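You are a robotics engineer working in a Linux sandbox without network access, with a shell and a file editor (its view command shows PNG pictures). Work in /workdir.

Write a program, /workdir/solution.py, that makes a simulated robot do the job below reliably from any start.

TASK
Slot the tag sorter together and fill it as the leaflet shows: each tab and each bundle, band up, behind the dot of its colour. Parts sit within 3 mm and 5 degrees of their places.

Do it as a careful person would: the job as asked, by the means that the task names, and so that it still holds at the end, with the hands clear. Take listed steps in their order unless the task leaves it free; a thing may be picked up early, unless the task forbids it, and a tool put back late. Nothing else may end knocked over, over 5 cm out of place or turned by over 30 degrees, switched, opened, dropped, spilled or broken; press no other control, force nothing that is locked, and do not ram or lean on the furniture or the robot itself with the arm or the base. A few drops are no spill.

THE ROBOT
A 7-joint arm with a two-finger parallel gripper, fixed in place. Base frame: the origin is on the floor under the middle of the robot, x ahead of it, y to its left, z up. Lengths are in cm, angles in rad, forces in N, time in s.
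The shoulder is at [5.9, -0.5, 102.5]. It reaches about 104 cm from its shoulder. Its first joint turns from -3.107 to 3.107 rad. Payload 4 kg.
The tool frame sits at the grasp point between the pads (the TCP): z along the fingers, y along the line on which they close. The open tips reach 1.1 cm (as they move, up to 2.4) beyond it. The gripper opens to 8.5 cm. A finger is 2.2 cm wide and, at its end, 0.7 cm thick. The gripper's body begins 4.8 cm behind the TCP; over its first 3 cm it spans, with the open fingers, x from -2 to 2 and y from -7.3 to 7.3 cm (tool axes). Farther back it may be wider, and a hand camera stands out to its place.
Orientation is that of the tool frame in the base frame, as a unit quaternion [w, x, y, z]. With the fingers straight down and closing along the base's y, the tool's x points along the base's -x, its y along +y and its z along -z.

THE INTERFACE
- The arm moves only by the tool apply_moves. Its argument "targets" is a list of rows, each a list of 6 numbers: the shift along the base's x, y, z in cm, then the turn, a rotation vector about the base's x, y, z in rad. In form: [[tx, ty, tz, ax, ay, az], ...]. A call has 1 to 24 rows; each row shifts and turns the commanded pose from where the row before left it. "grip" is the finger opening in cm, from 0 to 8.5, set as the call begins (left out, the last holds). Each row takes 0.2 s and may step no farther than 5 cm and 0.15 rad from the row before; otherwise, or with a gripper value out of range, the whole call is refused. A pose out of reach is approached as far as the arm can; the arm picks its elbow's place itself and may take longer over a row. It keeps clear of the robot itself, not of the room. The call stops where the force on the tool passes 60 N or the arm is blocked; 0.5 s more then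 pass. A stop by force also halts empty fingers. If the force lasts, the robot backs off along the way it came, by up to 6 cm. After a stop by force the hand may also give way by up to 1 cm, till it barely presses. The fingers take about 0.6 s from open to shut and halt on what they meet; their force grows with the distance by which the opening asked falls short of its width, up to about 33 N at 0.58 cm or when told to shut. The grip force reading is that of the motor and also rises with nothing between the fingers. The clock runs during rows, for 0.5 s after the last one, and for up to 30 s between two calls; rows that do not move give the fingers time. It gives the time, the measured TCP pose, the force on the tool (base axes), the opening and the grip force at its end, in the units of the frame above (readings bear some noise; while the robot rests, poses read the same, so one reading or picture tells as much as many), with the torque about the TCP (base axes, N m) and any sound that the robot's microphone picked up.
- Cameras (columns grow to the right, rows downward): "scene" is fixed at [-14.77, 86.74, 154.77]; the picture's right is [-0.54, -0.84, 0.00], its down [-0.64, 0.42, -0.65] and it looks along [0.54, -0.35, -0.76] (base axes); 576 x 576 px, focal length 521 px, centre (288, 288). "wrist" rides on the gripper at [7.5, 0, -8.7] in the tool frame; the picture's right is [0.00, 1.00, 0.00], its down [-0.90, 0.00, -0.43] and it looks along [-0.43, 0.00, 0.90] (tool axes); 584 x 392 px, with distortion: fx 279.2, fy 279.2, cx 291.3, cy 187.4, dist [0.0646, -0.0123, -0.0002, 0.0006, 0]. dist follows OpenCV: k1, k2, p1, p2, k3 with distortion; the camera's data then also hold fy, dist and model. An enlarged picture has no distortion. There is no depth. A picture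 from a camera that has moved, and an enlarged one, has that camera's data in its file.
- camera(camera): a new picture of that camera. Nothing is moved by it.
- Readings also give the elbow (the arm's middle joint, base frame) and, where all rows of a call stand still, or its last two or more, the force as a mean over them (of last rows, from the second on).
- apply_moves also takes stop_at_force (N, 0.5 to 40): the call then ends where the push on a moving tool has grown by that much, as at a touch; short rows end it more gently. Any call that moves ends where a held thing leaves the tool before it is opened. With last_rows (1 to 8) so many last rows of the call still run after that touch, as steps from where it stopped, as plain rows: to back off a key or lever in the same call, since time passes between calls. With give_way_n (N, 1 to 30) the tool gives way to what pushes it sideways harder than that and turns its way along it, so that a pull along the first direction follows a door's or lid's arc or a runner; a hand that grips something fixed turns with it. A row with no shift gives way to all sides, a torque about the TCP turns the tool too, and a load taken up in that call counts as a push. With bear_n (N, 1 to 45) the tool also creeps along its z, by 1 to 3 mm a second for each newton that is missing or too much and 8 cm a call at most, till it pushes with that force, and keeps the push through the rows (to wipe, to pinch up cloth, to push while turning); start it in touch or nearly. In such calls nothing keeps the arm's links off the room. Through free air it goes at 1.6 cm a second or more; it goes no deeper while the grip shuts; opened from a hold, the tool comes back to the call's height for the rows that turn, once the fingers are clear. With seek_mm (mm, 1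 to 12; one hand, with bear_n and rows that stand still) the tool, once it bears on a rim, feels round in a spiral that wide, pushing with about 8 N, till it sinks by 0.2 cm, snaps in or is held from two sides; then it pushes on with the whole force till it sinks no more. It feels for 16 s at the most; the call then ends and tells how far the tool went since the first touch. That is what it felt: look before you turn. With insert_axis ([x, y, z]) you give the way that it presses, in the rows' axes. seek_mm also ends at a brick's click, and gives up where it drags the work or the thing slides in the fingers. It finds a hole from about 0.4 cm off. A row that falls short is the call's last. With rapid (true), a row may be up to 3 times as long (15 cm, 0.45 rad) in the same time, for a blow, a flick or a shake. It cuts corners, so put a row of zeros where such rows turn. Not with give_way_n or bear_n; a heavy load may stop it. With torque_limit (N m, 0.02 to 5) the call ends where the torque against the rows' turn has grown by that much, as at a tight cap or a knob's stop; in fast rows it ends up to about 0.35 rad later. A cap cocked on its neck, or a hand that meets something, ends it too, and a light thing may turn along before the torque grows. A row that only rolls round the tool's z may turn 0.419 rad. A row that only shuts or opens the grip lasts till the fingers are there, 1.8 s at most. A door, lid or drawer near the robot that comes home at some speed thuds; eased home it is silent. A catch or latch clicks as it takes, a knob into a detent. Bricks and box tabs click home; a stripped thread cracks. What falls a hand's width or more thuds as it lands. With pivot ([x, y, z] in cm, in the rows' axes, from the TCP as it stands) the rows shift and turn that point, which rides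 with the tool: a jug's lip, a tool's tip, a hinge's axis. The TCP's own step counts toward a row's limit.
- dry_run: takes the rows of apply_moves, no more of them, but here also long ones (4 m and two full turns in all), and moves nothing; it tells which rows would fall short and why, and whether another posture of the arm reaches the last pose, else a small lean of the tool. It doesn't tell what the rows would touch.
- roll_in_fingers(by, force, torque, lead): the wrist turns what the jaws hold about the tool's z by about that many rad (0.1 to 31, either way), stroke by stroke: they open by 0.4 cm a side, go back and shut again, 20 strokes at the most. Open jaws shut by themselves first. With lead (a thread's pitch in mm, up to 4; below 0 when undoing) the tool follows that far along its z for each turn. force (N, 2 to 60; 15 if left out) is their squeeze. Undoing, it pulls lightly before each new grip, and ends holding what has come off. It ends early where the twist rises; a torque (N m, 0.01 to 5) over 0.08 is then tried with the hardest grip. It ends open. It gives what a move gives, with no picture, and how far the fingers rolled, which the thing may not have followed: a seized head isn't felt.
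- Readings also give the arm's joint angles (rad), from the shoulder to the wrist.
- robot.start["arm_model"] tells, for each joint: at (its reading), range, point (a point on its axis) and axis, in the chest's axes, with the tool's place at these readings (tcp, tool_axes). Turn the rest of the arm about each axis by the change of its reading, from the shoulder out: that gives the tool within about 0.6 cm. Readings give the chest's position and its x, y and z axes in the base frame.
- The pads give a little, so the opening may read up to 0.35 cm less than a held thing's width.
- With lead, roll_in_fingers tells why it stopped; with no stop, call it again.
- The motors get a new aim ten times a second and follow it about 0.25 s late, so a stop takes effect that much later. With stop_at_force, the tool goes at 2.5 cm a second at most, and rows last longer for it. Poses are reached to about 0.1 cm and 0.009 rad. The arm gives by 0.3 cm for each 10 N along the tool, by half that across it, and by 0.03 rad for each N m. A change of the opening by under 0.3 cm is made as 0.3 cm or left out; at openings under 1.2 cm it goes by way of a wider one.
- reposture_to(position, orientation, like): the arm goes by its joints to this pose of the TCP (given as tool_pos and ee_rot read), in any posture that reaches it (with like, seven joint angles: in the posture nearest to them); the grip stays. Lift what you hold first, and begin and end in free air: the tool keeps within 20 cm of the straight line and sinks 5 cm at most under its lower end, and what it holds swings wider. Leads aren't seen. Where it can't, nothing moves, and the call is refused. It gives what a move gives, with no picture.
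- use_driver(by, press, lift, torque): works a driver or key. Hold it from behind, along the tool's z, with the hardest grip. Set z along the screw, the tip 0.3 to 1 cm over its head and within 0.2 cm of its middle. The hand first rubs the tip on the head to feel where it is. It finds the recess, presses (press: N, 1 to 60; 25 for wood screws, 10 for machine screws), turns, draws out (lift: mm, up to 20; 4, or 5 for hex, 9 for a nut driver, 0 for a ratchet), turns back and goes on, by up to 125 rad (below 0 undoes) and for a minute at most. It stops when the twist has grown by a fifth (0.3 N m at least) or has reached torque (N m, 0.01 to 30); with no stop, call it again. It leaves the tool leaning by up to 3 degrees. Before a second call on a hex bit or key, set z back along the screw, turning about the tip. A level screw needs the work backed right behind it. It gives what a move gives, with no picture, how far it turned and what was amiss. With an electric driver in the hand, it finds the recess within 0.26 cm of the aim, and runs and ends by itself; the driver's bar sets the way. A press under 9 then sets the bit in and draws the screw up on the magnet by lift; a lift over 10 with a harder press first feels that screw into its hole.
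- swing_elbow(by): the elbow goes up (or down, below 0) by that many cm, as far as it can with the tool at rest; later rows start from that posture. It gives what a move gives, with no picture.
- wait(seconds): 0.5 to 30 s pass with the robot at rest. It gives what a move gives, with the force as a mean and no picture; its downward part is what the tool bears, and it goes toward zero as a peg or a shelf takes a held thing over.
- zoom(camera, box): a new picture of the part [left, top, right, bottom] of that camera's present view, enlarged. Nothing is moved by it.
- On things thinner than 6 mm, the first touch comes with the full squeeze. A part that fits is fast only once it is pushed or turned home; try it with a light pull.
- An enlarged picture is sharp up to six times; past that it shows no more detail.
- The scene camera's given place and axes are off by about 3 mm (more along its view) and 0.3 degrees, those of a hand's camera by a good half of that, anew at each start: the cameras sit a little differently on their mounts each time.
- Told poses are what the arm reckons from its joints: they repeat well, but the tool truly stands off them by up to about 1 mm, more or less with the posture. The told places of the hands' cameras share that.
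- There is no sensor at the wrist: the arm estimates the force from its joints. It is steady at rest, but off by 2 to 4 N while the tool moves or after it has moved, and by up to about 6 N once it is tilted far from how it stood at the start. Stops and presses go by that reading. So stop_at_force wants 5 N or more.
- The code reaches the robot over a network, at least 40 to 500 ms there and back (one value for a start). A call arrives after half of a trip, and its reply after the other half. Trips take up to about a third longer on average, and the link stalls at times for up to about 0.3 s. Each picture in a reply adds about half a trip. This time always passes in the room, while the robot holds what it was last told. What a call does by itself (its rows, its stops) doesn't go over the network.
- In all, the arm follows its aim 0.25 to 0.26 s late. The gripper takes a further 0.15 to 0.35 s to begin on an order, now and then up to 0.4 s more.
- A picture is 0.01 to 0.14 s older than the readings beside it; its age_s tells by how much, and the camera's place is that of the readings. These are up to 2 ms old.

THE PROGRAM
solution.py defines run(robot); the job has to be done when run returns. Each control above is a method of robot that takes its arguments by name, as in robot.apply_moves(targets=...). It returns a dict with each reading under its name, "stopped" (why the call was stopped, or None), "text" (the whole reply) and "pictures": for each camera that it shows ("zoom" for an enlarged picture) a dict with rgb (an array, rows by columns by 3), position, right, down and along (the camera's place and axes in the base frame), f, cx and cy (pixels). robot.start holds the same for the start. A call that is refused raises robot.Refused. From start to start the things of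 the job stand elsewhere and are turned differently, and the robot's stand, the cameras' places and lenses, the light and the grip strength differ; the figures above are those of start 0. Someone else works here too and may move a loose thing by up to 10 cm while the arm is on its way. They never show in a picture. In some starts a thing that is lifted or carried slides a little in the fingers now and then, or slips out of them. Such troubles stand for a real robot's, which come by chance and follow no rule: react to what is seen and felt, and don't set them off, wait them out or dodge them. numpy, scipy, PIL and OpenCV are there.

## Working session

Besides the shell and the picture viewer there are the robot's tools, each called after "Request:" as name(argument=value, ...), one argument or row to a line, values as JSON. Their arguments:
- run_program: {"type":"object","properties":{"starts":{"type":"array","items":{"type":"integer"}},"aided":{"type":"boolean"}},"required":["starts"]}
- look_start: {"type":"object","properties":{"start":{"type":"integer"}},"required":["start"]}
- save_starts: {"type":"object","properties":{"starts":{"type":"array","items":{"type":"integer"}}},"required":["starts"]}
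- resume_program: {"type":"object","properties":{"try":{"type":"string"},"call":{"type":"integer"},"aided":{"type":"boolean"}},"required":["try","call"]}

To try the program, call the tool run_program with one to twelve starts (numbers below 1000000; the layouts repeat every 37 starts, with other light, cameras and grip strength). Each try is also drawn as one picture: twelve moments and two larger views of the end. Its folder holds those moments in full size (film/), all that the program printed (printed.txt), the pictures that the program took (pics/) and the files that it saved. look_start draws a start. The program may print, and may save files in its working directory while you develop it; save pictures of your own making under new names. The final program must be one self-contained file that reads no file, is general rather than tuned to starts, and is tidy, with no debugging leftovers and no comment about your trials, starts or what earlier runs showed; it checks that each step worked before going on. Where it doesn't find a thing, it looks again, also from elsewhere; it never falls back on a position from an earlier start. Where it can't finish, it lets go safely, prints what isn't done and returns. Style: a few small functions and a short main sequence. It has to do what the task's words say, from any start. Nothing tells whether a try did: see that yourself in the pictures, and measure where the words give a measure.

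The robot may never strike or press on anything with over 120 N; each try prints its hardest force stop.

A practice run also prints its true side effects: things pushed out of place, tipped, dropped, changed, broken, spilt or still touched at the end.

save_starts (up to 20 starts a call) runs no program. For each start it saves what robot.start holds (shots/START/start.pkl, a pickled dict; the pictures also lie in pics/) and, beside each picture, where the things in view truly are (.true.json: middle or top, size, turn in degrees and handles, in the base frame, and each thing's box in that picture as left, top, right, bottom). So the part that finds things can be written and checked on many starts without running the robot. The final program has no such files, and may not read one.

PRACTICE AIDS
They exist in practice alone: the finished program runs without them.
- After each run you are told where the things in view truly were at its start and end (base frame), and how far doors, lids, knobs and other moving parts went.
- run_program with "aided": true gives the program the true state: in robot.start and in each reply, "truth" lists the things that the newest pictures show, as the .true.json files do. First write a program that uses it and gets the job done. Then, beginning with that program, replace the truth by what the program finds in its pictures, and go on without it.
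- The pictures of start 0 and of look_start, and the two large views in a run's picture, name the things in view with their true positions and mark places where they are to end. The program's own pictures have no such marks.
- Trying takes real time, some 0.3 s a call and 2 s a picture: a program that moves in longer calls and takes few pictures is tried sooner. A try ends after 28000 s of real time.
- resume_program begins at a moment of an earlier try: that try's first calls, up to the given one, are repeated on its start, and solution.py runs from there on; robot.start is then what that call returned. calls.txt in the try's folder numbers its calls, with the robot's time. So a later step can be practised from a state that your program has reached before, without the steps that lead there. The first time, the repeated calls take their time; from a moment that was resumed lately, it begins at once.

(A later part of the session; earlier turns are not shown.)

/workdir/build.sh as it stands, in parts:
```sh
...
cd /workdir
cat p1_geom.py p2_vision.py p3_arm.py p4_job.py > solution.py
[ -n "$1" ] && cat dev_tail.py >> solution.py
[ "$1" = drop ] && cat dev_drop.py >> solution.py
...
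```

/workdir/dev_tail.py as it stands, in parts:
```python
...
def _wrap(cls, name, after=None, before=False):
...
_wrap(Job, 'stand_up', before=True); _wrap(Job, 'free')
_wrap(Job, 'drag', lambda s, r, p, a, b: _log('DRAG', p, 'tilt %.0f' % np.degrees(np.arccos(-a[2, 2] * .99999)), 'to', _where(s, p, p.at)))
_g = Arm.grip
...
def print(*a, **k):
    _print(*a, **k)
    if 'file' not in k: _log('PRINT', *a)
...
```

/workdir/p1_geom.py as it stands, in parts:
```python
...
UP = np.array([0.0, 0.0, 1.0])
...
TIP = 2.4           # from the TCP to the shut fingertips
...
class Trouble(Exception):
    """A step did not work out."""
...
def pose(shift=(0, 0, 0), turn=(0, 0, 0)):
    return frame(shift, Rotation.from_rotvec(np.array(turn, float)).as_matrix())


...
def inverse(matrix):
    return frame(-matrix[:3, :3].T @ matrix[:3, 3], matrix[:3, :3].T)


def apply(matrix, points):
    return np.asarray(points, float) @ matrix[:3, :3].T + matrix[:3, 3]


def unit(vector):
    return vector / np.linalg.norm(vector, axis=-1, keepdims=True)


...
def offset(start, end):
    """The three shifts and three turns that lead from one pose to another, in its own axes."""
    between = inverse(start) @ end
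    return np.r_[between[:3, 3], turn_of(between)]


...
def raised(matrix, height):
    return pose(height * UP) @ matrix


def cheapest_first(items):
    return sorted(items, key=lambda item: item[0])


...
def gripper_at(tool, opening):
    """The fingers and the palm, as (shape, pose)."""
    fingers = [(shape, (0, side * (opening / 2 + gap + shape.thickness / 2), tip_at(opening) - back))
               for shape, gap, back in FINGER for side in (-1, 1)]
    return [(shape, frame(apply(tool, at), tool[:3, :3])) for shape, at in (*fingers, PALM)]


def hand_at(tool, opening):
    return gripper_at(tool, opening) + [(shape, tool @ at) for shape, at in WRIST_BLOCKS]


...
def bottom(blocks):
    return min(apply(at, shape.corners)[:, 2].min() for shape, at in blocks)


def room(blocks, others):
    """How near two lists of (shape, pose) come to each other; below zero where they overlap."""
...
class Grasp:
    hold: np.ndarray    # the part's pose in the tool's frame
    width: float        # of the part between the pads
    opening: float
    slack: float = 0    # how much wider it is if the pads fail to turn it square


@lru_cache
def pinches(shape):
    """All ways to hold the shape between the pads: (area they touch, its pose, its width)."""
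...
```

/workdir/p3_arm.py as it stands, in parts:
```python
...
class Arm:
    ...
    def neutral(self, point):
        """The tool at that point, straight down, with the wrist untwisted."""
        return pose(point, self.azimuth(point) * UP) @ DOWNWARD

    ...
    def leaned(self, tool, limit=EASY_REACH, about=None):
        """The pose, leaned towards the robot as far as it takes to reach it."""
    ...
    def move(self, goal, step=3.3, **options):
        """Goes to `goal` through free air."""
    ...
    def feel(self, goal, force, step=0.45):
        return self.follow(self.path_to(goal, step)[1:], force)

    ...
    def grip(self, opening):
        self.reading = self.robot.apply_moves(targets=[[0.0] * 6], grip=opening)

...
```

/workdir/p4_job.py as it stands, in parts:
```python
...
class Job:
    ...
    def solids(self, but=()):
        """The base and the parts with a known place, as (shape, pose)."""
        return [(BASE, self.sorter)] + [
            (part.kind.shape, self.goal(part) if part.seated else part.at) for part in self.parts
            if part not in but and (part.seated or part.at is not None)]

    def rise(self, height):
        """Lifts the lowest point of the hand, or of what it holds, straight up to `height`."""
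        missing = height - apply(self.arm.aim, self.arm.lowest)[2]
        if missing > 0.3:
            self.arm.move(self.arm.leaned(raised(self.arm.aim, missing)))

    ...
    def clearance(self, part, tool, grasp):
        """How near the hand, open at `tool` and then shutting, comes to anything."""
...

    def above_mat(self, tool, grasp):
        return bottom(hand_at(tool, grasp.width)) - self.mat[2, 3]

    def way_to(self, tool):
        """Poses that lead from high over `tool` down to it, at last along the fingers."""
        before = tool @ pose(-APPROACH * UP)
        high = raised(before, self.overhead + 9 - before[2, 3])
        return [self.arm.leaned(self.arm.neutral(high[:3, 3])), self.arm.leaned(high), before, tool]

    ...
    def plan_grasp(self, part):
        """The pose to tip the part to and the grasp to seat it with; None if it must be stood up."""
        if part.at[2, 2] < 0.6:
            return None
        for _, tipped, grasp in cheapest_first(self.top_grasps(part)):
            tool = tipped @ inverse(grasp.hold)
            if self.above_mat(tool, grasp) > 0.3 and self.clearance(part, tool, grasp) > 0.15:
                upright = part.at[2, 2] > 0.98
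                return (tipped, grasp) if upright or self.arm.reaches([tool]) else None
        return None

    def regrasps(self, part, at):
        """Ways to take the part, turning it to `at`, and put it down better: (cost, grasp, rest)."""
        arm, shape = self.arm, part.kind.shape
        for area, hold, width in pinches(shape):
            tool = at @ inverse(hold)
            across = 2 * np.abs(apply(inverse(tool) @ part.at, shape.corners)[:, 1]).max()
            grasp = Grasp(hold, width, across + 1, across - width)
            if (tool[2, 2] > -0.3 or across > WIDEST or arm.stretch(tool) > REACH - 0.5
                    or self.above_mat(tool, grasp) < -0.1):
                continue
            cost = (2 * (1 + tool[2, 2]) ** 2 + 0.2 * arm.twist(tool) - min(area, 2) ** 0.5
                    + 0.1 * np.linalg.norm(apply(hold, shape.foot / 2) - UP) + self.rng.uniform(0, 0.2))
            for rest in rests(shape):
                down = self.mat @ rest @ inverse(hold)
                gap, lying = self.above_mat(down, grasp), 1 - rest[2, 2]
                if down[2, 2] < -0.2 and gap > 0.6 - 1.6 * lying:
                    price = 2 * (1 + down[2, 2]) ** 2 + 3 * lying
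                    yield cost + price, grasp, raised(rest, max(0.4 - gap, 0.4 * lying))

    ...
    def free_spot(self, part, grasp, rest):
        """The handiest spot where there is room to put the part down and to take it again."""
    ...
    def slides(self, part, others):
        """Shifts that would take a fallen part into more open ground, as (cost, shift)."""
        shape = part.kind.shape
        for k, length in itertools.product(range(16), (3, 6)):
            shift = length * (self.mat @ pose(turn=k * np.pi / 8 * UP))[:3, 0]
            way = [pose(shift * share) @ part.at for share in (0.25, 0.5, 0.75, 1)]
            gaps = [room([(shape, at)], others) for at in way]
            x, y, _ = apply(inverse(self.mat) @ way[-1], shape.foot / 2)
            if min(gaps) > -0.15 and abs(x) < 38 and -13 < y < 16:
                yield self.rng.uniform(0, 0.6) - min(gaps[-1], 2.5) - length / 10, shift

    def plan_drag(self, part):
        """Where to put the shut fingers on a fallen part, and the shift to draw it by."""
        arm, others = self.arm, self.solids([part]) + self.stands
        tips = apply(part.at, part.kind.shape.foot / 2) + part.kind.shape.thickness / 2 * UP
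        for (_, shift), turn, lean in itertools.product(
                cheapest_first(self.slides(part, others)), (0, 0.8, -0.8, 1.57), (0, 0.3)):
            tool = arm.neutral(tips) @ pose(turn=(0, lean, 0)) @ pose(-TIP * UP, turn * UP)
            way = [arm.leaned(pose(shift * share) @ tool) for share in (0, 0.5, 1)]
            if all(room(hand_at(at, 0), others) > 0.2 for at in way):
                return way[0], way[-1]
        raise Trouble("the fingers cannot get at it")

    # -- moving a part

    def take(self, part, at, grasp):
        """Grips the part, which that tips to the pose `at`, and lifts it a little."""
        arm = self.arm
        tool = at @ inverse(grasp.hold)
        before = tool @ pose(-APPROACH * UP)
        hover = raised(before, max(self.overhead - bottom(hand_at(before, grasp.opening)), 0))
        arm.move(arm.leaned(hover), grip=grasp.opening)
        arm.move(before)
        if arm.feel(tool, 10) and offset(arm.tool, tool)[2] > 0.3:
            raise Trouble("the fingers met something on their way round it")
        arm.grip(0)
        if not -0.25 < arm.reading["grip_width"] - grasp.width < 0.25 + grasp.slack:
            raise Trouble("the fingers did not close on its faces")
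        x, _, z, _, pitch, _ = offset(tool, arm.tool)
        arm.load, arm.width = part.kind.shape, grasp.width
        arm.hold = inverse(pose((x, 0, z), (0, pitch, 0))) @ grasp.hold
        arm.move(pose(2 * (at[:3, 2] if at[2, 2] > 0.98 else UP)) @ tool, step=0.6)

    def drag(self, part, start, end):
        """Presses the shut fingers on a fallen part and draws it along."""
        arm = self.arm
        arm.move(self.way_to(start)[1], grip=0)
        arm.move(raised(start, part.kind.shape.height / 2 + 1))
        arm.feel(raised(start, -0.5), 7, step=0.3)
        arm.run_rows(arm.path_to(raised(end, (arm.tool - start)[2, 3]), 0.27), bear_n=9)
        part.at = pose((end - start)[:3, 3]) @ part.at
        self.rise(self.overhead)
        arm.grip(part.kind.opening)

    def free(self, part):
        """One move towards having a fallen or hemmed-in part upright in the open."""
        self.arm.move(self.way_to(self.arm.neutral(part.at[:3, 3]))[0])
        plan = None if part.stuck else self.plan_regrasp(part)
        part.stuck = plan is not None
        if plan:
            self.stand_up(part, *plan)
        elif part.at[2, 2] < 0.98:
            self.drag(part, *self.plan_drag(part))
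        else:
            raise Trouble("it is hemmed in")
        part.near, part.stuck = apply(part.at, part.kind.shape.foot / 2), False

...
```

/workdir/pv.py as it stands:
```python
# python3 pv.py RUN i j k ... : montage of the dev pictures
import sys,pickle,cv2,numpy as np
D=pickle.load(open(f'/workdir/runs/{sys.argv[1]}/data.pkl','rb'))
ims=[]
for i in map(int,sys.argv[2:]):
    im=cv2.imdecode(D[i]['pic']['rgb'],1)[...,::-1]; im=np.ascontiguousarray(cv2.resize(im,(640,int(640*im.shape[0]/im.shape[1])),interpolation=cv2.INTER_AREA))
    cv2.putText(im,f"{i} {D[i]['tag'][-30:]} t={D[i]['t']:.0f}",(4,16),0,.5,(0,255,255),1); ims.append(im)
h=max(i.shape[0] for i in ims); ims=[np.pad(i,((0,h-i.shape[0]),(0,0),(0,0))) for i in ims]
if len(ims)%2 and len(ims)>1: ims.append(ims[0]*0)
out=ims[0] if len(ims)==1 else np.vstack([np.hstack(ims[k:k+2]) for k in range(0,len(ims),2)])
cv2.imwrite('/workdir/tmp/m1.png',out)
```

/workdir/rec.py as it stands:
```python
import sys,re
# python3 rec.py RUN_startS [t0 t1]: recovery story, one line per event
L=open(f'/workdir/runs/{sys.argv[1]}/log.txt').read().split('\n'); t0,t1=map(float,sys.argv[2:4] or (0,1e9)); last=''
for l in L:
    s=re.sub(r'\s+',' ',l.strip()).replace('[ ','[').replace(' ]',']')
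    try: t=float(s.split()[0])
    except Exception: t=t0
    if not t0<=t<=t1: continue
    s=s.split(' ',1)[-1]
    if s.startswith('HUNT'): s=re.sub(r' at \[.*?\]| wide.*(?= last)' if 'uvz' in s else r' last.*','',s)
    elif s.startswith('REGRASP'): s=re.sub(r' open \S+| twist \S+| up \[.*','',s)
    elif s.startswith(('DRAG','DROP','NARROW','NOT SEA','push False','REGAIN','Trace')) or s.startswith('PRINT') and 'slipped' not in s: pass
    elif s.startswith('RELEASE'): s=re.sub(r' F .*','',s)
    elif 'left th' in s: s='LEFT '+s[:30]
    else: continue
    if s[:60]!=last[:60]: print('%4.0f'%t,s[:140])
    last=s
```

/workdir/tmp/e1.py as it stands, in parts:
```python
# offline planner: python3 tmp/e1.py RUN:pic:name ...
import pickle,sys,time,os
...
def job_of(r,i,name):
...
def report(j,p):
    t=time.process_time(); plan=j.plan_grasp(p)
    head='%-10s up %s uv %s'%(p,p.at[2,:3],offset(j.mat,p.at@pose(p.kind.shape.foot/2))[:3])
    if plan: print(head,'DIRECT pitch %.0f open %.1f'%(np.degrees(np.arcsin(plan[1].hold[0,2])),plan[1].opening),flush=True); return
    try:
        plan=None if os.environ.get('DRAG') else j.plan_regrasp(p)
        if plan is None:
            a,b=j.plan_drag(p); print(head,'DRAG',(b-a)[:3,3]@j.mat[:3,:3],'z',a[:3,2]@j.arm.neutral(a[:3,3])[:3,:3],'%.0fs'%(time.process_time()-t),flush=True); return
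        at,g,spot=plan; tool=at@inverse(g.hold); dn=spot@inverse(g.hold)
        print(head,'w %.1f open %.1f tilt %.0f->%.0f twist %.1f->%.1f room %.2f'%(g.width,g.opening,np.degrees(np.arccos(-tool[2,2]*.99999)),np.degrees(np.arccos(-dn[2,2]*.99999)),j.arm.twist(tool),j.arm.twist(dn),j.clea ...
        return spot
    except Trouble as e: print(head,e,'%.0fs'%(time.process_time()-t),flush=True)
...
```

Request:
run_program(
  starts=[23,25,26,27,28,29],
  aided=true,
)

```text
start 23: the program ran to its end; ended at 2611 s after 1631 calls; force stops 0; side effects: none; picture: runs/021_start23/film.png
truly, at the start (base frame, cm): long wall middle [40.0, 59.0, 77.1], turned -45.0 degrees; long wall middle [42.8, 61.9, 77.1], turned -45.0 degrees; divider middle [10.0, 64.2, 77.4], turned -45.0 degrees; divider middle [3.9, 70.4, 77.4], turned -45.0 degrees; divider middle [13.2, 67.3, 77.4], turned -45.0 degrees; divider middle [7.0, 73.5, 77.4], turned -45.0 degrees; divider middle [16.3, 70.4, 77.4], turned -45.0 degrees; divider middle [10.1, 76.6, 77.4], turned -45.0 degrees; blue size tab middle [32.2, 42.1, 76.6], turned -45.0 degrees; blue tag bundle middle [55.4, 26.7, 79.1], turned -45.0 degrees; yellow size tab middle [18.4, 55.9, 76.6], turned -45.0 degrees; yellow tag bundle middle [59.4, 30.7, 79.1], turned -45.0 degrees; red size tab middle [36.8, 37.5, 76.6], turned -45.0 degrees; red tag bundle middle [51.5, 22.8, 79.1], turned -45.0 degrees; green size tab middle [23.0, 51.3, 76.6], turned -45.0 degrees; green tag bundle middle [49.4, 32.8, 79.1], turned -45.0 degrees
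truly, at the end (base frame, cm): long wall middle [33.0, 52.2, 78.1], turned -45.0 degrees; long wall middle [35.7, 54.9, 78.1], turned -45.0 degrees; divider middle [22.7, 65.2, 79.2], turned -135.0 degrees; divider middle [27.3, 60.5, 79.2], turned -135.0 degrees; divider middle [36.7, 51.2, 79.2], turned -135.0 degrees; divider middle [46.0, 41.9, 79.2], turned -135.0 degrees; divider middle [32.0, 55.9, 79.2], turned -135.0 degrees; divider middle [41.3, 46.5, 79.2], turned -135.0 degrees; blue size tab middle [23.6, 61.6, 80.8], turned -45.0 degrees; blue tag bundle middle [25.0, 62.7, 80.9], turned -45.0 degrees; yellow size tab middle [28.4, 56.8, 80.8], turned -45.0 degrees; yellow tag bundle middle [29.6, 58.1, 80.9], turned -45.0 degrees; red size tab middle [33.0, 52.2, 80.8], turned -45.0 degrees; red tag bundle middle [34.4, 53.4, 80.9], turned -45.0 degrees; green size tab middle [37.6, 47.5, 80.8], turned -45.0 degrees; green tag bundle middle [39.0, 48.9, 80.9], turned -45.0 degrees
divider: it slipped out of the fingers
divider: it slipped out of the fingers
divider: it slipped out of the fingers
blue tab: it slipped out of the fingers
purple tab: it slipped out of the fingers
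green tab: it slipped out of the fingers
red bundle: it slipped out of the fingers
The sorter is built and filled.

start 25: the program ran to its end; ended at 1582 s after 898 calls; force stops 0; side effects: none; picture: runs/021_start25/film.png
truly, at the start (base frame, cm): long wall middle [39.9, 44.9, 77.1], turned -45.0 degrees; long wall middle [42.8, 47.7, 77.1], turned -45.0 degrees; divider middle [10.0, 50.1, 77.4], turned -45.0 degrees; divider middle [3.9, 56.2, 77.4], turned -45.0 degrees; divider middle [13.1, 53.2, 77.4], turned -45.0 degrees; divider middle [7.0, 59.3, 77.4], turned -45.0 degrees; divider middle [16.3, 56.3, 77.4], turned -45.0 degrees; divider middle [10.1, 62.4, 77.4], turned -45.0 degrees; blue size tab middle [32.2, 27.9, 76.6], turned -45.0 degrees; blue tag bundle middle [55.4, 12.6, 79.1], turned -45.0 degrees; yellow size tab middle [19.2, 43.8, 76.2], turned -76.0 degrees; yellow tag bundle middle [59.4, 16.6, 79.1], turned -45.0 degrees; red size tab middle [36.8, 23.3, 76.6], turned -45.0 degrees; red tag bundle middle [51.5, 8.6, 79.1], turned -45.0 degrees; green size tab middle [23.0, 37.1, 76.6], turned -45.0 degrees; green tag bundle middle [49.4, 18.7, 79.1], turned -45.0 degrees
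truly, at the end (base frame, cm): long wall middle [33.0, 38.0, 78.1], turned -45.0 degrees; long wall middle [35.7, 40.6, 78.1], turned -45.0 degrees; divider middle [22.7, 51.0, 79.2], turned -135.0 degrees; divider middle [32.0, 41.7, 79.2], turned -135.0 degrees; divider middle [27.3, 46.3, 79.2], turned -135.0 degrees; divider middle [41.3, 32.3, 79.2], turned -136.0 degrees; divider middle [36.7, 37.0, 79.2], turned -135.0 degrees; divider middle [46.0, 27.6, 79.2], turned -136.0 degrees; blue size tab middle [23.7, 47.3, 80.8], turned -45.0 degrees; blue tag bundle middle [25.0, 48.6, 80.9], turned -45.0 degrees; yellow size tab middle [28.3, 42.6, 80.8], turned -45.0 degrees; yellow tag bundle middle [29.6, 44.0, 80.9], turned -45.0 degrees; red size tab middle [32.9, 38.0, 80.8], turned -45.0 degrees; red tag bundle middle [34.4, 39.3, 80.9], turned -45.0 degrees; green size tab middle [37.6, 33.4, 80.8], turned -45.0 degrees; green tag bundle middle [39.0, 34.6, 80.9], turned -45.0 degrees
blue tab: it slipped out of the fingers
purple bundle: it slipped out of the fingers
yellow bundle: it slipped out of the fingers
green bundle: it slipped out of the fingers
The sorter is built and filled.

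start 26: the program ran to its end; ended at 2056 s after 1125 calls; force stops 0; side effects: none; picture: runs/021_start26/film.png
truly, at the start (base frame, cm): long wall middle [47.0, 59.1, 77.1], turned -45.0 degrees; long wall middle [49.8, 61.9, 77.1], turned -45.0 degrees; divider middle [17.1, 64.2, 77.4], turned -45.0 degrees; divider middle [10.9, 70.4, 77.4], turned -45.0 degrees; divider middle [20.2, 67.3, 77.4], turned -45.0 degrees; divider middle [14.1, 73.5, 77.4], turned -45.0 degrees; divider middle [23.3, 70.4, 77.4], turned -45.0 degrees; divider middle [17.2, 76.6, 77.4], turned -45.0 degrees; blue size tab middle [39.2, 42.1, 76.6], turned -45.0 degrees; blue tag bundle middle [62.5, 26.7, 79.1], turned -45.0 degrees; yellow size tab middle [25.4, 55.9, 76.6], turned -45.0 degrees; yellow tag bundle middle [66.5, 30.7, 79.1], turned -45.0 degrees; red size tab middle [43.8, 37.5, 76.6], turned -45.0 degrees; red tag bundle middle [58.5, 22.8, 79.1], turned -45.0 degrees; green size tab middle [30.0, 51.3, 76.6], turned -45.0 degrees; green tag bundle middle [56.4, 32.8, 79.1], turned -45.0 degrees
truly, at the end (base frame, cm): long wall middle [40.1, 52.1, 78.1], turned -45.0 degrees; long wall middle [42.8, 54.8, 78.1], turned -45.0 degrees; divider middle [29.8, 65.1, 79.2], turned -135.0 degrees; divider middle [39.1, 55.8, 79.2], turned -135.0 degrees; divider middle [34.4, 60.5, 79.2], turned -135.0 degrees; divider middle [48.4, 46.5, 79.2], turned -135.0 degrees; divider middle [43.8, 51.1, 79.2], turned -135.0 degrees; divider middle [53.1, 41.8, 79.2], turned -135.0 degrees; blue size tab middle [30.7, 61.5, 80.8], turned -45.0 degrees; blue tag bundle middle [32.1, 62.7, 80.9], turned -45.0 degrees; yellow size tab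 middle [35.3, 56.9, 80.8], turned -45.0 degrees; yellow tag bundle middle [36.7, 58.1, 80.9], turned -45.0 degrees; red size tab middle [40.0, 52.2, 80.8], turned -45.0 degrees; red tag bundle middle [41.3, 53.5, 80.9], turned -45.0 degrees; green size tab middle [44.7, 47.5, 80.8], turned -45.0 degrees; green tag bundle middle [46.1, 48.9, 80.9], turned -45.0 degrees
divider: it slipped out of the fingers
red tab: it slipped out of the fingers
green tab: it slipped out of the fingers
purple bundle: it slipped out of the fingers
yellow bundle: it slipped out of the fingers
The sorter is built and filled.

start 27: the program ran to its end; ended at 2106 s after 1291 calls; force stops 0; side effects: none; picture: runs/021_start27/film.png
truly, at the start (base frame, cm): long wall middle [50.5, 48.4, 77.1], turned -45.0 degrees; long wall middle [53.4, 51.3, 77.1], turned -45.0 degrees; divider middle [20.6, 53.6, 77.4], turned -45.0 degrees; divider middle [14.5, 59.8, 77.4], turned -45.0 degrees; divider middle [23.7, 56.7, 77.4], turned -45.0 degrees; divider middle [17.6, 62.9, 77.4], turned -45.0 degrees; divider middle [26.9, 59.8, 77.4], turned -45.0 degrees; divider middle [20.7, 66.0, 77.4], turned -45.0 degrees; blue size tab middle [42.8, 31.5, 76.6], turned -45.0 degrees; blue tag bundle middle [66.0, 16.1, 79.1], turned -45.0 degrees; yellow size tab middle [26.6, 45.0, 76.2], turned 26.0 degrees; yellow tag bundle middle [70.0, 20.1, 79.1], turned -45.0 degrees; red size tab middle [47.4, 26.9, 76.6], turned -45.0 degrees; red tag bundle middle [62.1, 12.2, 79.1], turned -45.0 degrees; green size tab middle [33.6, 40.7, 76.6], turned -45.0 degrees; green tag bundle middle [60.0, 22.2, 79.1], turned -45.0 degrees
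truly, at the end (base frame, cm): long wall middle [43.6, 41.4, 78.1], turned -45.0 degrees; long wall middle [46.2, 44.1, 78.1], turned -45.0 degrees; divider middle [20.0, 45.8, 74.4], turned 50.0 degrees; divider middle [42.6, 45.1, 79.2], turned -135.0 degrees; divider middle [37.9, 49.7, 79.2], turned -135.0 degrees; divider middle [51.9, 35.8, 79.2], turned -135.0 degrees; divider middle [47.2, 40.4, 79.2], turned -135.0 degrees; divider middle [56.6, 31.1, 79.2], turned -135.0 degrees; blue size tab middle [42.8, 31.4, 76.6], turned -45.0 degrees; blue tag bundle middle [66.1, 16.1, 79.1], turned -45.0 degrees; yellow size tab middle [26.6, 45.0, 76.2], turned 26.0 degrees; yellow tag bundle middle [70.0, 20.1, 79.1], turned -45.0 degrees; red size tab middle [47.4, 26.8, 76.6], turned -45.0 degrees; red tag bundle middle [62.1, 12.2, 79.1], turned -45.0 degrees; green size tab middle [33.6, 40.6, 76.6], turned -45.0 degrees; green tag bundle middle [60.0, 22.2, 79.1], turned -45.0 degrees
divider: it slipped out of the fingers
divider: the fingers cannot get at it
divider: it slipped out of the fingers
divider: the fingers cannot get at it
divider: the fingers cannot get at it
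divider: the fingers cannot get at it
divider: the fingers cannot get at it
divider: the fingers cannot get at it
divider: the fingers cannot get at it
divider: the fingers cannot get at it
divider: the fingers cannot get at it
divider: the fingers cannot get at it
divider: the fingers cannot get at it
Stopped: gave up on the divider
Not in place: divider, blue tab, yellow tab, red tab, green tab, purple tab, blue bundle, yellow bundle, red bundle, green bundle, purple bundle

start 28: the program ran to its end; ended at 1367 s after 867 calls; force stops 0; side effects: none; picture: runs/021_start28/film.png
truly, at the start (base frame, cm): long wall middle [50.6, 41.4, 77.1], turned -45.0 degrees; long wall middle [53.4, 44.2, 77.1], turned -45.0 degrees; divider middle [20.6, 46.5, 77.4], turned -45.0 degrees; divider middle [14.5, 52.7, 77.4], turned -45.0 degrees; divider middle [23.7, 49.6, 77.4], turned -45.0 degrees; divider middle [17.6, 55.8, 77.4], turned -45.0 degrees; divider middle [26.9, 52.8, 77.4], turned -45.0 degrees; divider middle [20.7, 58.9, 77.4], turned -45.0 degrees; blue size tab middle [42.8, 24.4, 76.6], turned -45.0 degrees; blue tag bundle middle [66.0, 9.1, 79.1], turned -45.0 degrees; yellow size tab middle [29.0, 38.2, 76.6], turned -45.0 degrees; yellow tag bundle middle [70.0, 13.0, 79.1], turned -45.0 degrees; red size tab middle [47.4, 19.8, 76.6], turned -45.0 degrees; red tag bundle middle [62.1, 5.1, 79.1], turned -45.0 degrees; green size tab middle [33.6, 33.6, 76.6], turned -45.0 degrees; green tag bundle middle [60.0, 15.1, 79.1], turned -45.0 degrees
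truly, at the end (base frame, cm): long wall middle [43.6, 34.5, 78.1], turned -45.0 degrees; long wall middle [46.3, 37.2, 78.1], turned -45.0 degrees; divider middle [33.3, 47.5, 79.2], turned -135.0 degrees; divider middle [42.6, 38.1, 79.2], turned -135.0 degrees; divider middle [37.9, 42.8, 79.2], turned -135.0 degrees; divider middle [51.9, 28.8, 79.2], turned -135.0 degrees; divider middle [47.3, 33.5, 79.2], turned -135.0 degrees; divider middle [56.6, 24.1, 79.2], turned -135.0 degrees; blue size tab middle [34.3, 43.8, 80.8], turned -45.0 degrees; blue tag bundle middle [35.6, 45.0, 80.9], turned -45.0 degrees; yellow size tab middle [39.0, 39.1, 80.8], turned -45.0 degrees; yellow tag bundle middle [40.2, 40.3, 80.9], turned -45.0 degrees; red size tab middle [43.6, 34.5, 80.8], turned -45.0 degrees; red tag bundle middle [44.9, 35.8, 80.9], turned -45.0 degrees; green size tab middle [48.2, 29.8, 80.8], turned -45.0 degrees; green tag bundle middle [49.5, 31.1, 80.9], turned -45.0 degrees
green tab: it slipped out of the fingers
purple bundle: it slipped out of the fingers
green bundle: it slipped out of the fingers
The sorter is built and filled.

start 29: the program ran to its end; ended at 3970 s after 1796 calls; force stops 0; side effects: none; picture: runs/021_start29/film.png
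truly, at the start (base frame, cm): long wall middle [47.0, 52.0, 77.1], turned -45.0 degrees; long wall middle [49.9, 54.8, 77.1], turned -45.0 degrees; divider middle [17.1, 57.1, 77.4], turned -45.0 degrees; divider middle [11.0, 63.3, 77.4], turned -45.0 degrees; divider middle [20.2, 60.2, 77.4], turned -45.0 degrees; divider middle [14.1, 66.4, 77.4], turned -45.0 degrees; divider middle [23.3, 63.4, 77.4], turned -45.0 degrees; divider middle [17.2, 69.5, 77.4], turned -45.0 degrees; blue size tab middle [39.2, 37.5, 76.2], turned 40.0 degrees; blue tag bundle middle [62.5, 19.7, 79.1], turned -45.0 degrees; yellow size tab middle [25.5, 48.8, 76.6], turned -45.0 degrees; yellow tag bundle middle [66.5, 23.6, 79.1], turned -45.0 degrees; red size tab middle [43.8, 30.4, 76.6], turned -45.0 degrees; red tag bundle middle [58.5, 15.7, 79.1], turned -45.0 degrees; green size tab middle [30.1, 44.2, 76.6], turned -45.0 degrees; green tag bundle middle [56.4, 25.7, 79.1], turned -45.0 degrees
truly, at the end (base frame, cm): long wall middle [40.1, 45.0, 78.1], turned -45.0 degrees; long wall middle [42.8, 47.7, 78.1], turned -45.0 degrees; divider middle [29.8, 58.0, 79.2], turned -135.0 degrees; divider middle [39.1, 48.7, 79.2], turned -135.0 degrees; divider middle [34.4, 53.4, 79.2], turned -135.0 degrees; divider middle [48.4, 39.4, 79.2], turned -135.0 degrees; divider middle [43.8, 44.0, 79.2], turned -135.0 degrees; divider middle [53.1, 34.7, 79.2], turned -135.0 degrees; blue size tab middle [30.8, 54.4, 80.8], turned -45.0 degrees; blue tag bundle middle [32.1, 55.6, 80.9], turned -45.0 degrees; yellow size tab middle [35.4, 49.8, 80.8], turned -45.0 degrees; yellow tag bundle middle [36.8, 51.0, 80.9], turned -45.0 degrees; red size tab middle [40.1,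 45.0, 80.8], turned -45.0 degrees; red tag bundle middle [41.5, 46.4, 80.9], turned -45.0 degrees; green size tab middle [44.7, 40.4, 80.8], turned -45.0 degrees; green tag bundle middle [46.1, 41.7, 80.9], turned 135.0 degrees
wall: it slipped out of the fingers
divider: it slipped out of the fingers
blue tab: it slipped out of the fingers
blue tab: it slipped out of the fingers
yellow tab: it slipped out of the fingers
yellow tab: it slipped out of the fingers
red bundle: it slipped out of the fingers
red bundle: the fingers did not close on its faces
red bundle: it is hemmed in
green bundle: it slipped out of the fingers
The sorter is built and filled.
```

```bash
cd /workdir; for s in 23 25 26 27 28 29; do python3 rec.py 021_start$s | grep -B1 -A1 "DRAG" | grep -v "^--\|REGRASP" | sed -E 's/ last.*//; s/pic [0-9]+ //' | cut -c1-100 | sed "s/^/$s /"; done | head -50
```

```text
23  906 DRAG divider tilt 11 to uvz [-29.61 7.76 0.97] up [-0.1 -0.98 0.15]
23  960 HUNT divider -> uvz [-31.94 2.49 1.03] up [-0.1 -0.98 0.14]
23  981 DRAG divider tilt 11 to uvz [-31.76 8.21 0.94] up [-0.1 -0.98 0.14]
23 1004 HUNT divider at [24.01 11.06] -> wide [0.75 0.72 0.69]
23 2262 HUNT red bundle -> uvz [23.27 -12.05 2.32] up [0. -0.91 -0.42]
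23 2283 DRAG red bundle tilt 0 to uvz [17.27 -12.05 2.32] up [0. -0.91 -0.42]
23 2342 HUNT red bundle -> uvz [22.63 -12.87 2.06] up [-0.04 -0.94 -0.34]
29 1702 HUNT yellow tab -> uvz [22.69 9.22 0.46] up [-0. -1. -0.02]
29 1727 DRAG yellow tab tilt 0 to uvz [26.9 13.35 0.46] up [-0. -1. -0.02]
29 1803 HUNT blue tab -> uvz [-27.54 14.25 0.45] up [0.05 1. -0.01]
29 1830 DRAG blue tab tilt 14 to uvz [-33.41 14.09 0.39] up [0.05 1. -0.01]
29 1913 HUNT yellow tab -> uvz [23.37 10.3 1.58] up [0.01 0. 1.]
29 3418 DRAG green bundle tilt 1 to uvz [25.96 13.59 2.76] up [-1. 0. 0.]
29 3500 HUNT red bundle -> uvz [24.19 -6.8 4.53] up [0. 0. 1.]
```

```bash
cd /workdir && python3 rec.py 021_start27 0 1000 | sed -E 's/ last.*//' | cut -c1-130; echo; python3 rec.py 021_start29 0 1000| sed -E 's/ last.*//' | cut -c1-130
```

```text
 151 DROP divider at [-17.8 -0.97 11.73]
 179 HUNT divider at [-19.79 -3.8] pic 29 -> wide [0.64 0.63 0.59]
 265 HUNT divider pic 43 -> uvz [-19.85 -15.4 -0.27] up [0.12 0.99 0.02]
 270 REGRASP none
 270 PRINT divider: the fingers cannot get at it
 334 HUNT divider pic 55 -> uvz [-19.87 -15.4 -0.24] up [0.12 0.99 0.01]
 388 DROP divider at [-25.54 -7.83 13.12]
 449 HUNT divider pic 73 -> uvz [-24.96 -9.27 1.31] up [0. -1. -0.01]
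 619 HUNT divider at [-19.87 -15.4] pic 97 -> wide [0.93 0.83 0.79]
 688 HUNT divider pic 111 -> uvz [-19.88 -15.41 -0.25] up [0.12 0.99 -0.]
 692 REGRASP none
 692 PRINT divider: the fingers cannot get at it
 753 HUNT divider pic 123 -> uvz [-19.87 -15.42 -0.25] up [0.11 0.99 0.01]
 809 HUNT divider pic 135 -> uvz [-24.97 -9.29 1.32] up [0. -1. -0.01]
 814 REGRASP w 7.0 skew 0.0 tilt 46->45 area 0.69 to uvz [-30. 8. 2.8]
 855 RELEASE truth divider [-0.1 -0.02 -0.07] 0
 921 HUNT divider pic 147 -> uvz [-30.01 7.95 2.75] up [-0. 0. 1.]

 156 LEFT rows ['carry', 'move'] stopped
 248 HUNT wall pic 31 -> uvz [-0.05 12.04 2.49] up [-0. 0. 1.]
 338 HUNT wall pic 43 -> uvz [-0.04 12.03 2.48] up [-0. 0. 1.]
 541 DROP divider at [-23.82 -1.07 13.16]
 638 HUNT divider pic 71 -> uvz [-23.24 -0.65 2.79] up [-0. -0. 1.]
 725 HUNT divider pic 83 -> uvz [-23.25 -0.67 2.81] up [-0. 0. 1.]
 956 DROP blue tab at [4.94 -8.07 10.74]
```

```bash
cd /workdir && f() { awk -v a=$2 -v b=$3 '($1>=a && $1<=b)' runs/021_start$1/log.txt | grep -v "dry no\|fit " | sed -E 's/ +/ /g; s/stopped in row [0-9]+: the force on the tool/STOP/; s/wide.*//' | cut -c1-170; echo; }; f 23 880 1200; f 29 1700 1920; f 29 3330 3505
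```

```text
 884.5 HUNT divider at [-31.99 2.38] pic 134 -> uvz [-32. 2.41 1.02] up [-0.1 -0.98 0.15] 
 889.1 REGRASP none
 898.3 rows ['drag', 'feel'] STOP left [-0.21 -0.02 0.84] F [0.9, 0.9, 1.0] w 0.0
 903.5 rows ['free', 'drag'] None left [ 0.03 0.56 -1.29] F [-6.4, -4.5, 6.7] w 0.0
 905.0 rows ['drag', 'move'] None left [ 0.11 -0.6 -0.59] F [0.8, -0.9, 1.0] w 0.0
 906.2 DRAG divider tilt 11 to uvz [-29.61 7.76 0.97] up [-0.1 -0.98 0.15]
 906.2 INSTALL divider
 960.1 HUNT divider at [-29.61 7.76] pic 146 -> uvz [-31.94 2.49 1.03] up [-0.1 -0.98 0.14] 
 964.6 REGRASP none
 973.6 rows ['drag', 'feel'] STOP left [-0.22 -0.06 0.81] F [0.3, -0.4, -0.8] w 0.0
 978.6 rows ['free', 'drag'] None left [ 0.07 0.43 -1.23] F [-2.3, -6.8, 8.7] w 0.0
 980.2 rows ['drag', 'move'] None left [ 0.05 -0.4 -0.48] F [1.1, 0.1, 0.0] w 0.0
 981.3 DRAG divider tilt 11 to uvz [-31.76 8.21 0.94] up [-0.1 -0.98 0.14]
 981.3 INSTALL divider
1003.5 HUNT divider at [24.01 11.06] pic 152 -> 
1043.2 took w 0.4 pitch 0 roll 0.0 truth divider [-0.03 -0.11 0.05] 0
1050.3 hold truth divider [ 0. -0.1 0.08] 0
1051.7 trim [-0.05 0.01 0.08 0.24 -0.05 -0.18]
1055.7 rows ['push_home', 'feel'] STOP left [-0.02 -0.02 0.76] F [-0.3, 0.2, -0.2] w 0.4
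1055.7 push True [ 0.02 -0.02 -0.04 0.24 0.05 0.18] truth divider [ 0.08 -0.11 0.1 ] 0
1061.4 INSTALL divider
1116.5 HUNT divider at [-31.76 8.21] pic 168 -> uvz [-31.9 2.54 1.02] up [-0.1 -0.98 0.15] 
1121.7 REGRASP w 5.6 open 6.6 skew 0.0 tilt 26->30 twist 0.5->0.9 area 0.60 to uvz [-33.43 -9.45 2.28] up [ 0. -1. 0.]
1121.7 STAND_UP divider
1129.8 GRIP 5.6
1131.2 took w 5.6 pitch -0 roll -8.5 truth divider [ 0.05 -0.07 -0.16] 81
1142.0 RELEASE truth divider [-0.03 -0. -0.15] 89 F [0.8, 0.2, -0.5]
1148.0 INSTALL divider

1701.8 HUNT yellow tab at [22.68 9.25] pic 193 -> uvz [22.69 9.22 0.46] up [-0. -1. -0.02] 
1717.5 rows ['drag', 'feel'] STOP left [ 0.05 -0.02 0.44] F [0.0, -2.0, 0.8] w 0.0
1723.0 rows ['free', 'drag'] None left [ 0.13 0.4 -0.78] F [-10.0, -2.5, 8.9] w 0.0
1724.8 rows ['drag', 'move'] None left [-0.16 -0.4 -0.78] F [1.0, -2.3, -2.9] w 0.0
1726.7 DRAG yellow tab tilt 0 to uvz [26.9 13.35 0.46] up [-0. -1. -0.02]
1726.7 INSTALL blue tab
1802.9 HUNT blue tab at [-27.57 14.22] pic 205 -> uvz [-27.54 14.25 0.45] up [ 0.05 1. -0.01] 
1820.3 rows ['drag', 'feel'] STOP left [-0.16 0.06 0.72] F [1.0, -2.9, -0.8] w 0.0
1826.3 rows ['free', 'drag'] None left [-0.39 -0.56 -0.93] F [3.2, -9.4, 6.0] w 0.0
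1828.2 rows ['drag', 'move'] None left [ 0.39 0.54 -0.62] F [-0.7, -2.7, -1.4] w 0.0
1829.8 DRAG blue tab tilt 14 to uvz [-33.41 14.09 0.39] up [ 0.05 1. -0.01]
1829.8 INSTALL yellow tab
1913.3 HUNT yellow tab at [26.9 13.35] pic 217 -> uvz [23.37 10.3 1.58] up [0.01 0. 1. ] 

3388.1 HUNT green bundle at [20.01 13.69] pic 370 -> uvz [19.99 13.67 2.76] up [-1. 0. 0.] 
3395.1 REGRASP none
3408.0 rows ['drag', 'feel'] STOP left [-0.08 -0. 2.26] F [0.5, -0.7, -0.1] w 0.0
3413.6 rows ['free', 'drag'] None left [ 0.05 -0.02 -3.73] F [-1.9, 0.2, -1.0] w 0.0
3418.0 DRAG green bundle tilt 1 to uvz [25.96 13.59 2.76] up [-1. 0. 0.]
3418.0 INSTALL red bundle
3500.5 HUNT red bundle at [24.21 -6.73] pic 382 -> uvz [24.19 -6.8 4.53] up [0. 0. 1.] 
```

```bash
cd /workdir && python3 - <<'E'
def sub(f,a,b,n=1):
    s=open(f).read(); assert s.count(a)>=1,(f,a); open(f,'w').write(s.replace(a,b,n))
def cut(f,a,b,new):
    s=open(f).read(); i=s.index(a); k=s.index(b,i); open(f,'w').write(s[:i]+new+s[k:])
cut('p4_job.py','    def plan_drag','    # -- moving a part','''    def plan_push(self, part):
        """Where to put the shut fingers beside a fallen part, and where to push it to."""
        body, others = [(part.kind.shape, part.at)], self.solids([part]) + self.stands
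        corners = apply(part.at, part.kind.shape.corners)
        middle = corners.mean(0)
        levels = np.arange(self.floor(part) + 0.2, middle[2] + 1, 0.3)
        for (_, shift), turn, level in itertools.product(
                cheapest_first(self.slides(part, others)), (0, 1.57, 0.8, -0.8), levels):
            back = ((middle - corners) @ unit(shift)).max() + 1.7
            way = np.linspace(middle - back * unit(shift), middle + shift - (back - 1) * unit(shift), 6)
            way = [self.arm.leaned(self.arm.neutral(tips) @ pose(-TIP * UP, turn * UP)) for tips in way]
            way = [raised(tool, level - bottom(gripper_at(tool, 0))) for tool in way]
            if (room(hand_at(way[0], 0), body) > 0.2
                    and any(room(gripper_at(tool, 0), body) < -0.1 for tool in way[:4])
                    and all(room(hand_at(tool, 0), others) > 0.1 for tool in way)):
                return way[0], way[-1]
        raise Trouble("the fingers cannot get at it")

''')
cut('p4_job.py','    def drag','    def free(','''    def push(self, part, start, end):
        """Pushes a fallen part aside with the shut fingers."""
        arm = self.arm
        arm.move(self.way_to(start)[1], grip=0)
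        arm.move(raised(start, 3))
        arm.feel(raised(start, -0.3), 7, step=0.25)
        height = (arm.tool - start)[2, 3] + 0.2
        arm.move(raised(start, height))
        arm.feel(raised(end, height), 15)
        part.at = pose((arm.tool - start)[:3, 3] * (0.8, 0.8, 0)) @ part.at
        self.rise(self.overhead)
        arm.grip(part.kind.opening)

''')
sub('p4_job.py','self.drag(part, *self.plan_drag(part))','self.push(part, *self.plan_push(part))')
sub('p4_job.py','''    def above_mat(self, tool, grasp):
        return bottom(hand_at(tool, grasp.width)) - self.mat[2, 3]
''','''    def floor(self, part):
        """The height of the mat, or of the table if the part has fallen beside the mat."""
        lowest = bottom([(part.kind.shape, part.at)])
        return lowest if lowest < self.mat[2, 3] - 0.25 else self.mat[2, 3]
''')
sub('p4_job.py','''            if self.above_mat(tool, grasp) > 0.3 and self.clearance''','''            if grasp.lowest(tool) > self.floor(part) + 0.3 and self.clearance''')
sub('p4_job.py','''or self.above_mat(tool, grasp) < -0.1):''','''or grasp.lowest(tool) < floor - 0.1):''')
sub('p4_job.py','''        arm, shape = self.arm, part.kind.shape
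        for area, hold''','''        arm, shape, floor = self.arm, part.kind.shape, self.floor(part)
        for area, hold''')
sub('p4_job.py','''gap, lying = self.above_mat(down, grasp), 1''','''gap, lying = grasp.lowest(down) - self.mat[2, 3], 1''')
sub('p1_geom.py','''fail to turn it square
''','''fail to turn it square

    def lowest(self, tool):
        return bottom(hand_at(tool, self.width))
''')
sub('p4_job.py','offset(arm.tool, tool)[2] > 0.3:','offset(arm.tool, tool)[2] > 0.7:')
sub('p4_job.py','''if min(gaps) > -0.15 and abs(x) < 38 and -13 < y < 16:''','''if min(gaps) > -0.15 and abs(x) < 36 and -9.5 < y < 16:''')
sub('dev_tail.py',"_wrap(Job, 'drag',","_wrap(Job, 'push',")
sub('tmp/e1.py','plan_drag','plan_push')
sub('tmp/e1.py',"'z',a[:3,2]@","'level %.2f'%(bottom(gripper_at(a,0))-j.mat[2,3]),'z',a[:3,2]@")
E
DRAG=1 python3 tmp/e1.py 020_start26:70:divider 021_start23:134:divider "021_start23:146:divider" "020_start28:240:purple tab" "020_start28:326:red tab" 020_start27:59:divider "020_start23:310:yellow tab" "021_start29:370:green bundle"; python3 tmp/e1.py 021_start27:43:divider "021_start29:370:green bundle"; cat tmp/d10.py
```

```text
divider    up [ 0.08  0.98 -0.2 ] uv [-24.12   1.83   1.11] DRAG [-2.49  6.13  0.15] level 1.40 z [0. 0. 1.] 1s
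divider    up [-0.1  -0.98  0.15] uv [-29.61   7.76   0.97] DRAG [-2.4   6.08  0.12] level 0.50 z [ 0.11 -0.    0.99] 0s
divider    up [-0.1  -0.98  0.14] uv [-31.76   8.21   0.94] DRAG [-2.4   6.08  0.09] level 0.20 z [ 0.16 -0.    0.99] 0s
purple tab up [ 0.   -1.   -0.01] uv [-0.56 -6.87  0.44] the fingers cannot get at it 1s
red tab    up [ 0.   -0.53 -0.85] uv [ 8.34 -5.35  1.65] the fingers cannot get at it 2s
divider    up [ 0.   -1.   -0.01] uv [-23.4   -3.94   1.39] DRAG [-2.68 -6.47  0.  ] level 1.40 z [0. 0. 1.] 1s
yellow tab up [-0.01  0.01 -1.  ] uv [23.98 11.    1.69] DRAG [-6.47  2.68  0.  ] level 2.00 z [-0.  0.  1.] 0s
green bundle up [-1.  0.  0.] uv [25.96 13.59  2.76] DRAG [6.39 2.39 0.12] level 2.60 z [ 0. -0.  1.] 0s
divider    up [0.12 0.99 0.02] uv [-19.85 -15.4   -0.27] the fingers cannot get at it 6s
green bundle up [-1.  0.  0.] uv [25.96 13.59  2.76] DRAG [-2.55 -6.   -0.19] level 2.60 z [0.25 0.   0.97] 7s
__name__='x'; exec(open('dev.py').read())
cases=pickle.load(open('tmp/cases.pkl','rb')); cache={}; P=pickle.load(open('tmp/poses.pkl','rb'))
def case(k):
    r,i,name=cases[k]
    if r not in cache: cache.clear(); cache[r]=data(r)
    D=cache[r]; d=D[i]; views=[view_of(x) for x in D[i-5:i+1]]; kind=kind_of(name); colour=name.split()[0] if ' ' in name else ''
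    solids=[(BASE,d['sorter'])]+[(kind_of(n).shape,at) for n,at,se in d['parts'] if at is not None]
    return Part(kind,HERE,colour),views,d['point']-1.8*UP,solids
if sys.argv[1]=='real':
  for k in map(int,sys.argv[2:]):
    part,views,c,solids=case(k); t=time.process_time(); sh=part.kind.shape
    R=find_fallen(part,views,c,solids,np.random.default_rng(1)); at=R[0][1]
    print(k,part,'%.0fs'%(time.process_time()-t),np.array([q for q,_ in R[:7]]),'err',(apply(at,sh.foot/2)-apply(P[k],sh.foot/2)),'z.z %.2f'%(at[:3,2]@P[k][:3,2]),flush=True)
if sys.argv[1]=='phantom':
  for k in map(int,sys.argv[2:]):
    part,views,c,solids=case(k); sh=part.kind.shape
    solids=solids+[(sh,P[k])]+[(kind_of(cases[j][2]).shape,P[j]) for j in range(k) if cases[j][0]==cases[k][0]]
    R=find_fallen(part,views,c,solids,np.random.default_rng(1))
    print('phantom',k,part,np.array([q for q,_ in R[:4]]),'depth %.2f'%min(s.distance(a,[apply(R[0][1],sh.foot/2)]) for s,a in solids) if R else '',flush=True)
```

```bash
cd /workdir && cat > tmp/e2.py <<'E'
__name__='x'; exec(open('tmp/e1.py').read())
r,i,n=sys.argv[1].split(':'); j,p=job_of(r,int(i),n)
print('floor',j.floor(p)-j.mat[2,3],apply(inverse(j.mat)@p.at,p.kind.shape.corners)[::2].round(1).tolist())
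L=cheapest_first(j.regrasps(p,p.at)); print(len(L)); k=0
for c,g,rest in L:
    tool=p.at@inverse(g.hold); cl=j.clearance(p,tool,g)
    if cl>0.1:
        k+=1; print('%.2f'%cl,g.width,rest[2,2].round(1),j.free_spot(p,g,rest) is not None)
        if k>5: break
E
python3 tmp/e2.py 021_start27:43:divider; python3 pv.py 021_start27 34 39 41 43
```

```text
floor -0.9227246419472124 [[-22.3, -19.1, -0.9], [-22.3, -19.2, -0.5], [-23.0, -12.2, -0.1], [-23.0, -12.2, 0.3]]
237
0.50 5.6 0.0 False
0.50 5.6 0.0 False
0.38 5.6 0.0 False
0.50 5.6 0.0 False
0.14 5.6 0.0 False
0.50 5.6 0.0 False
```

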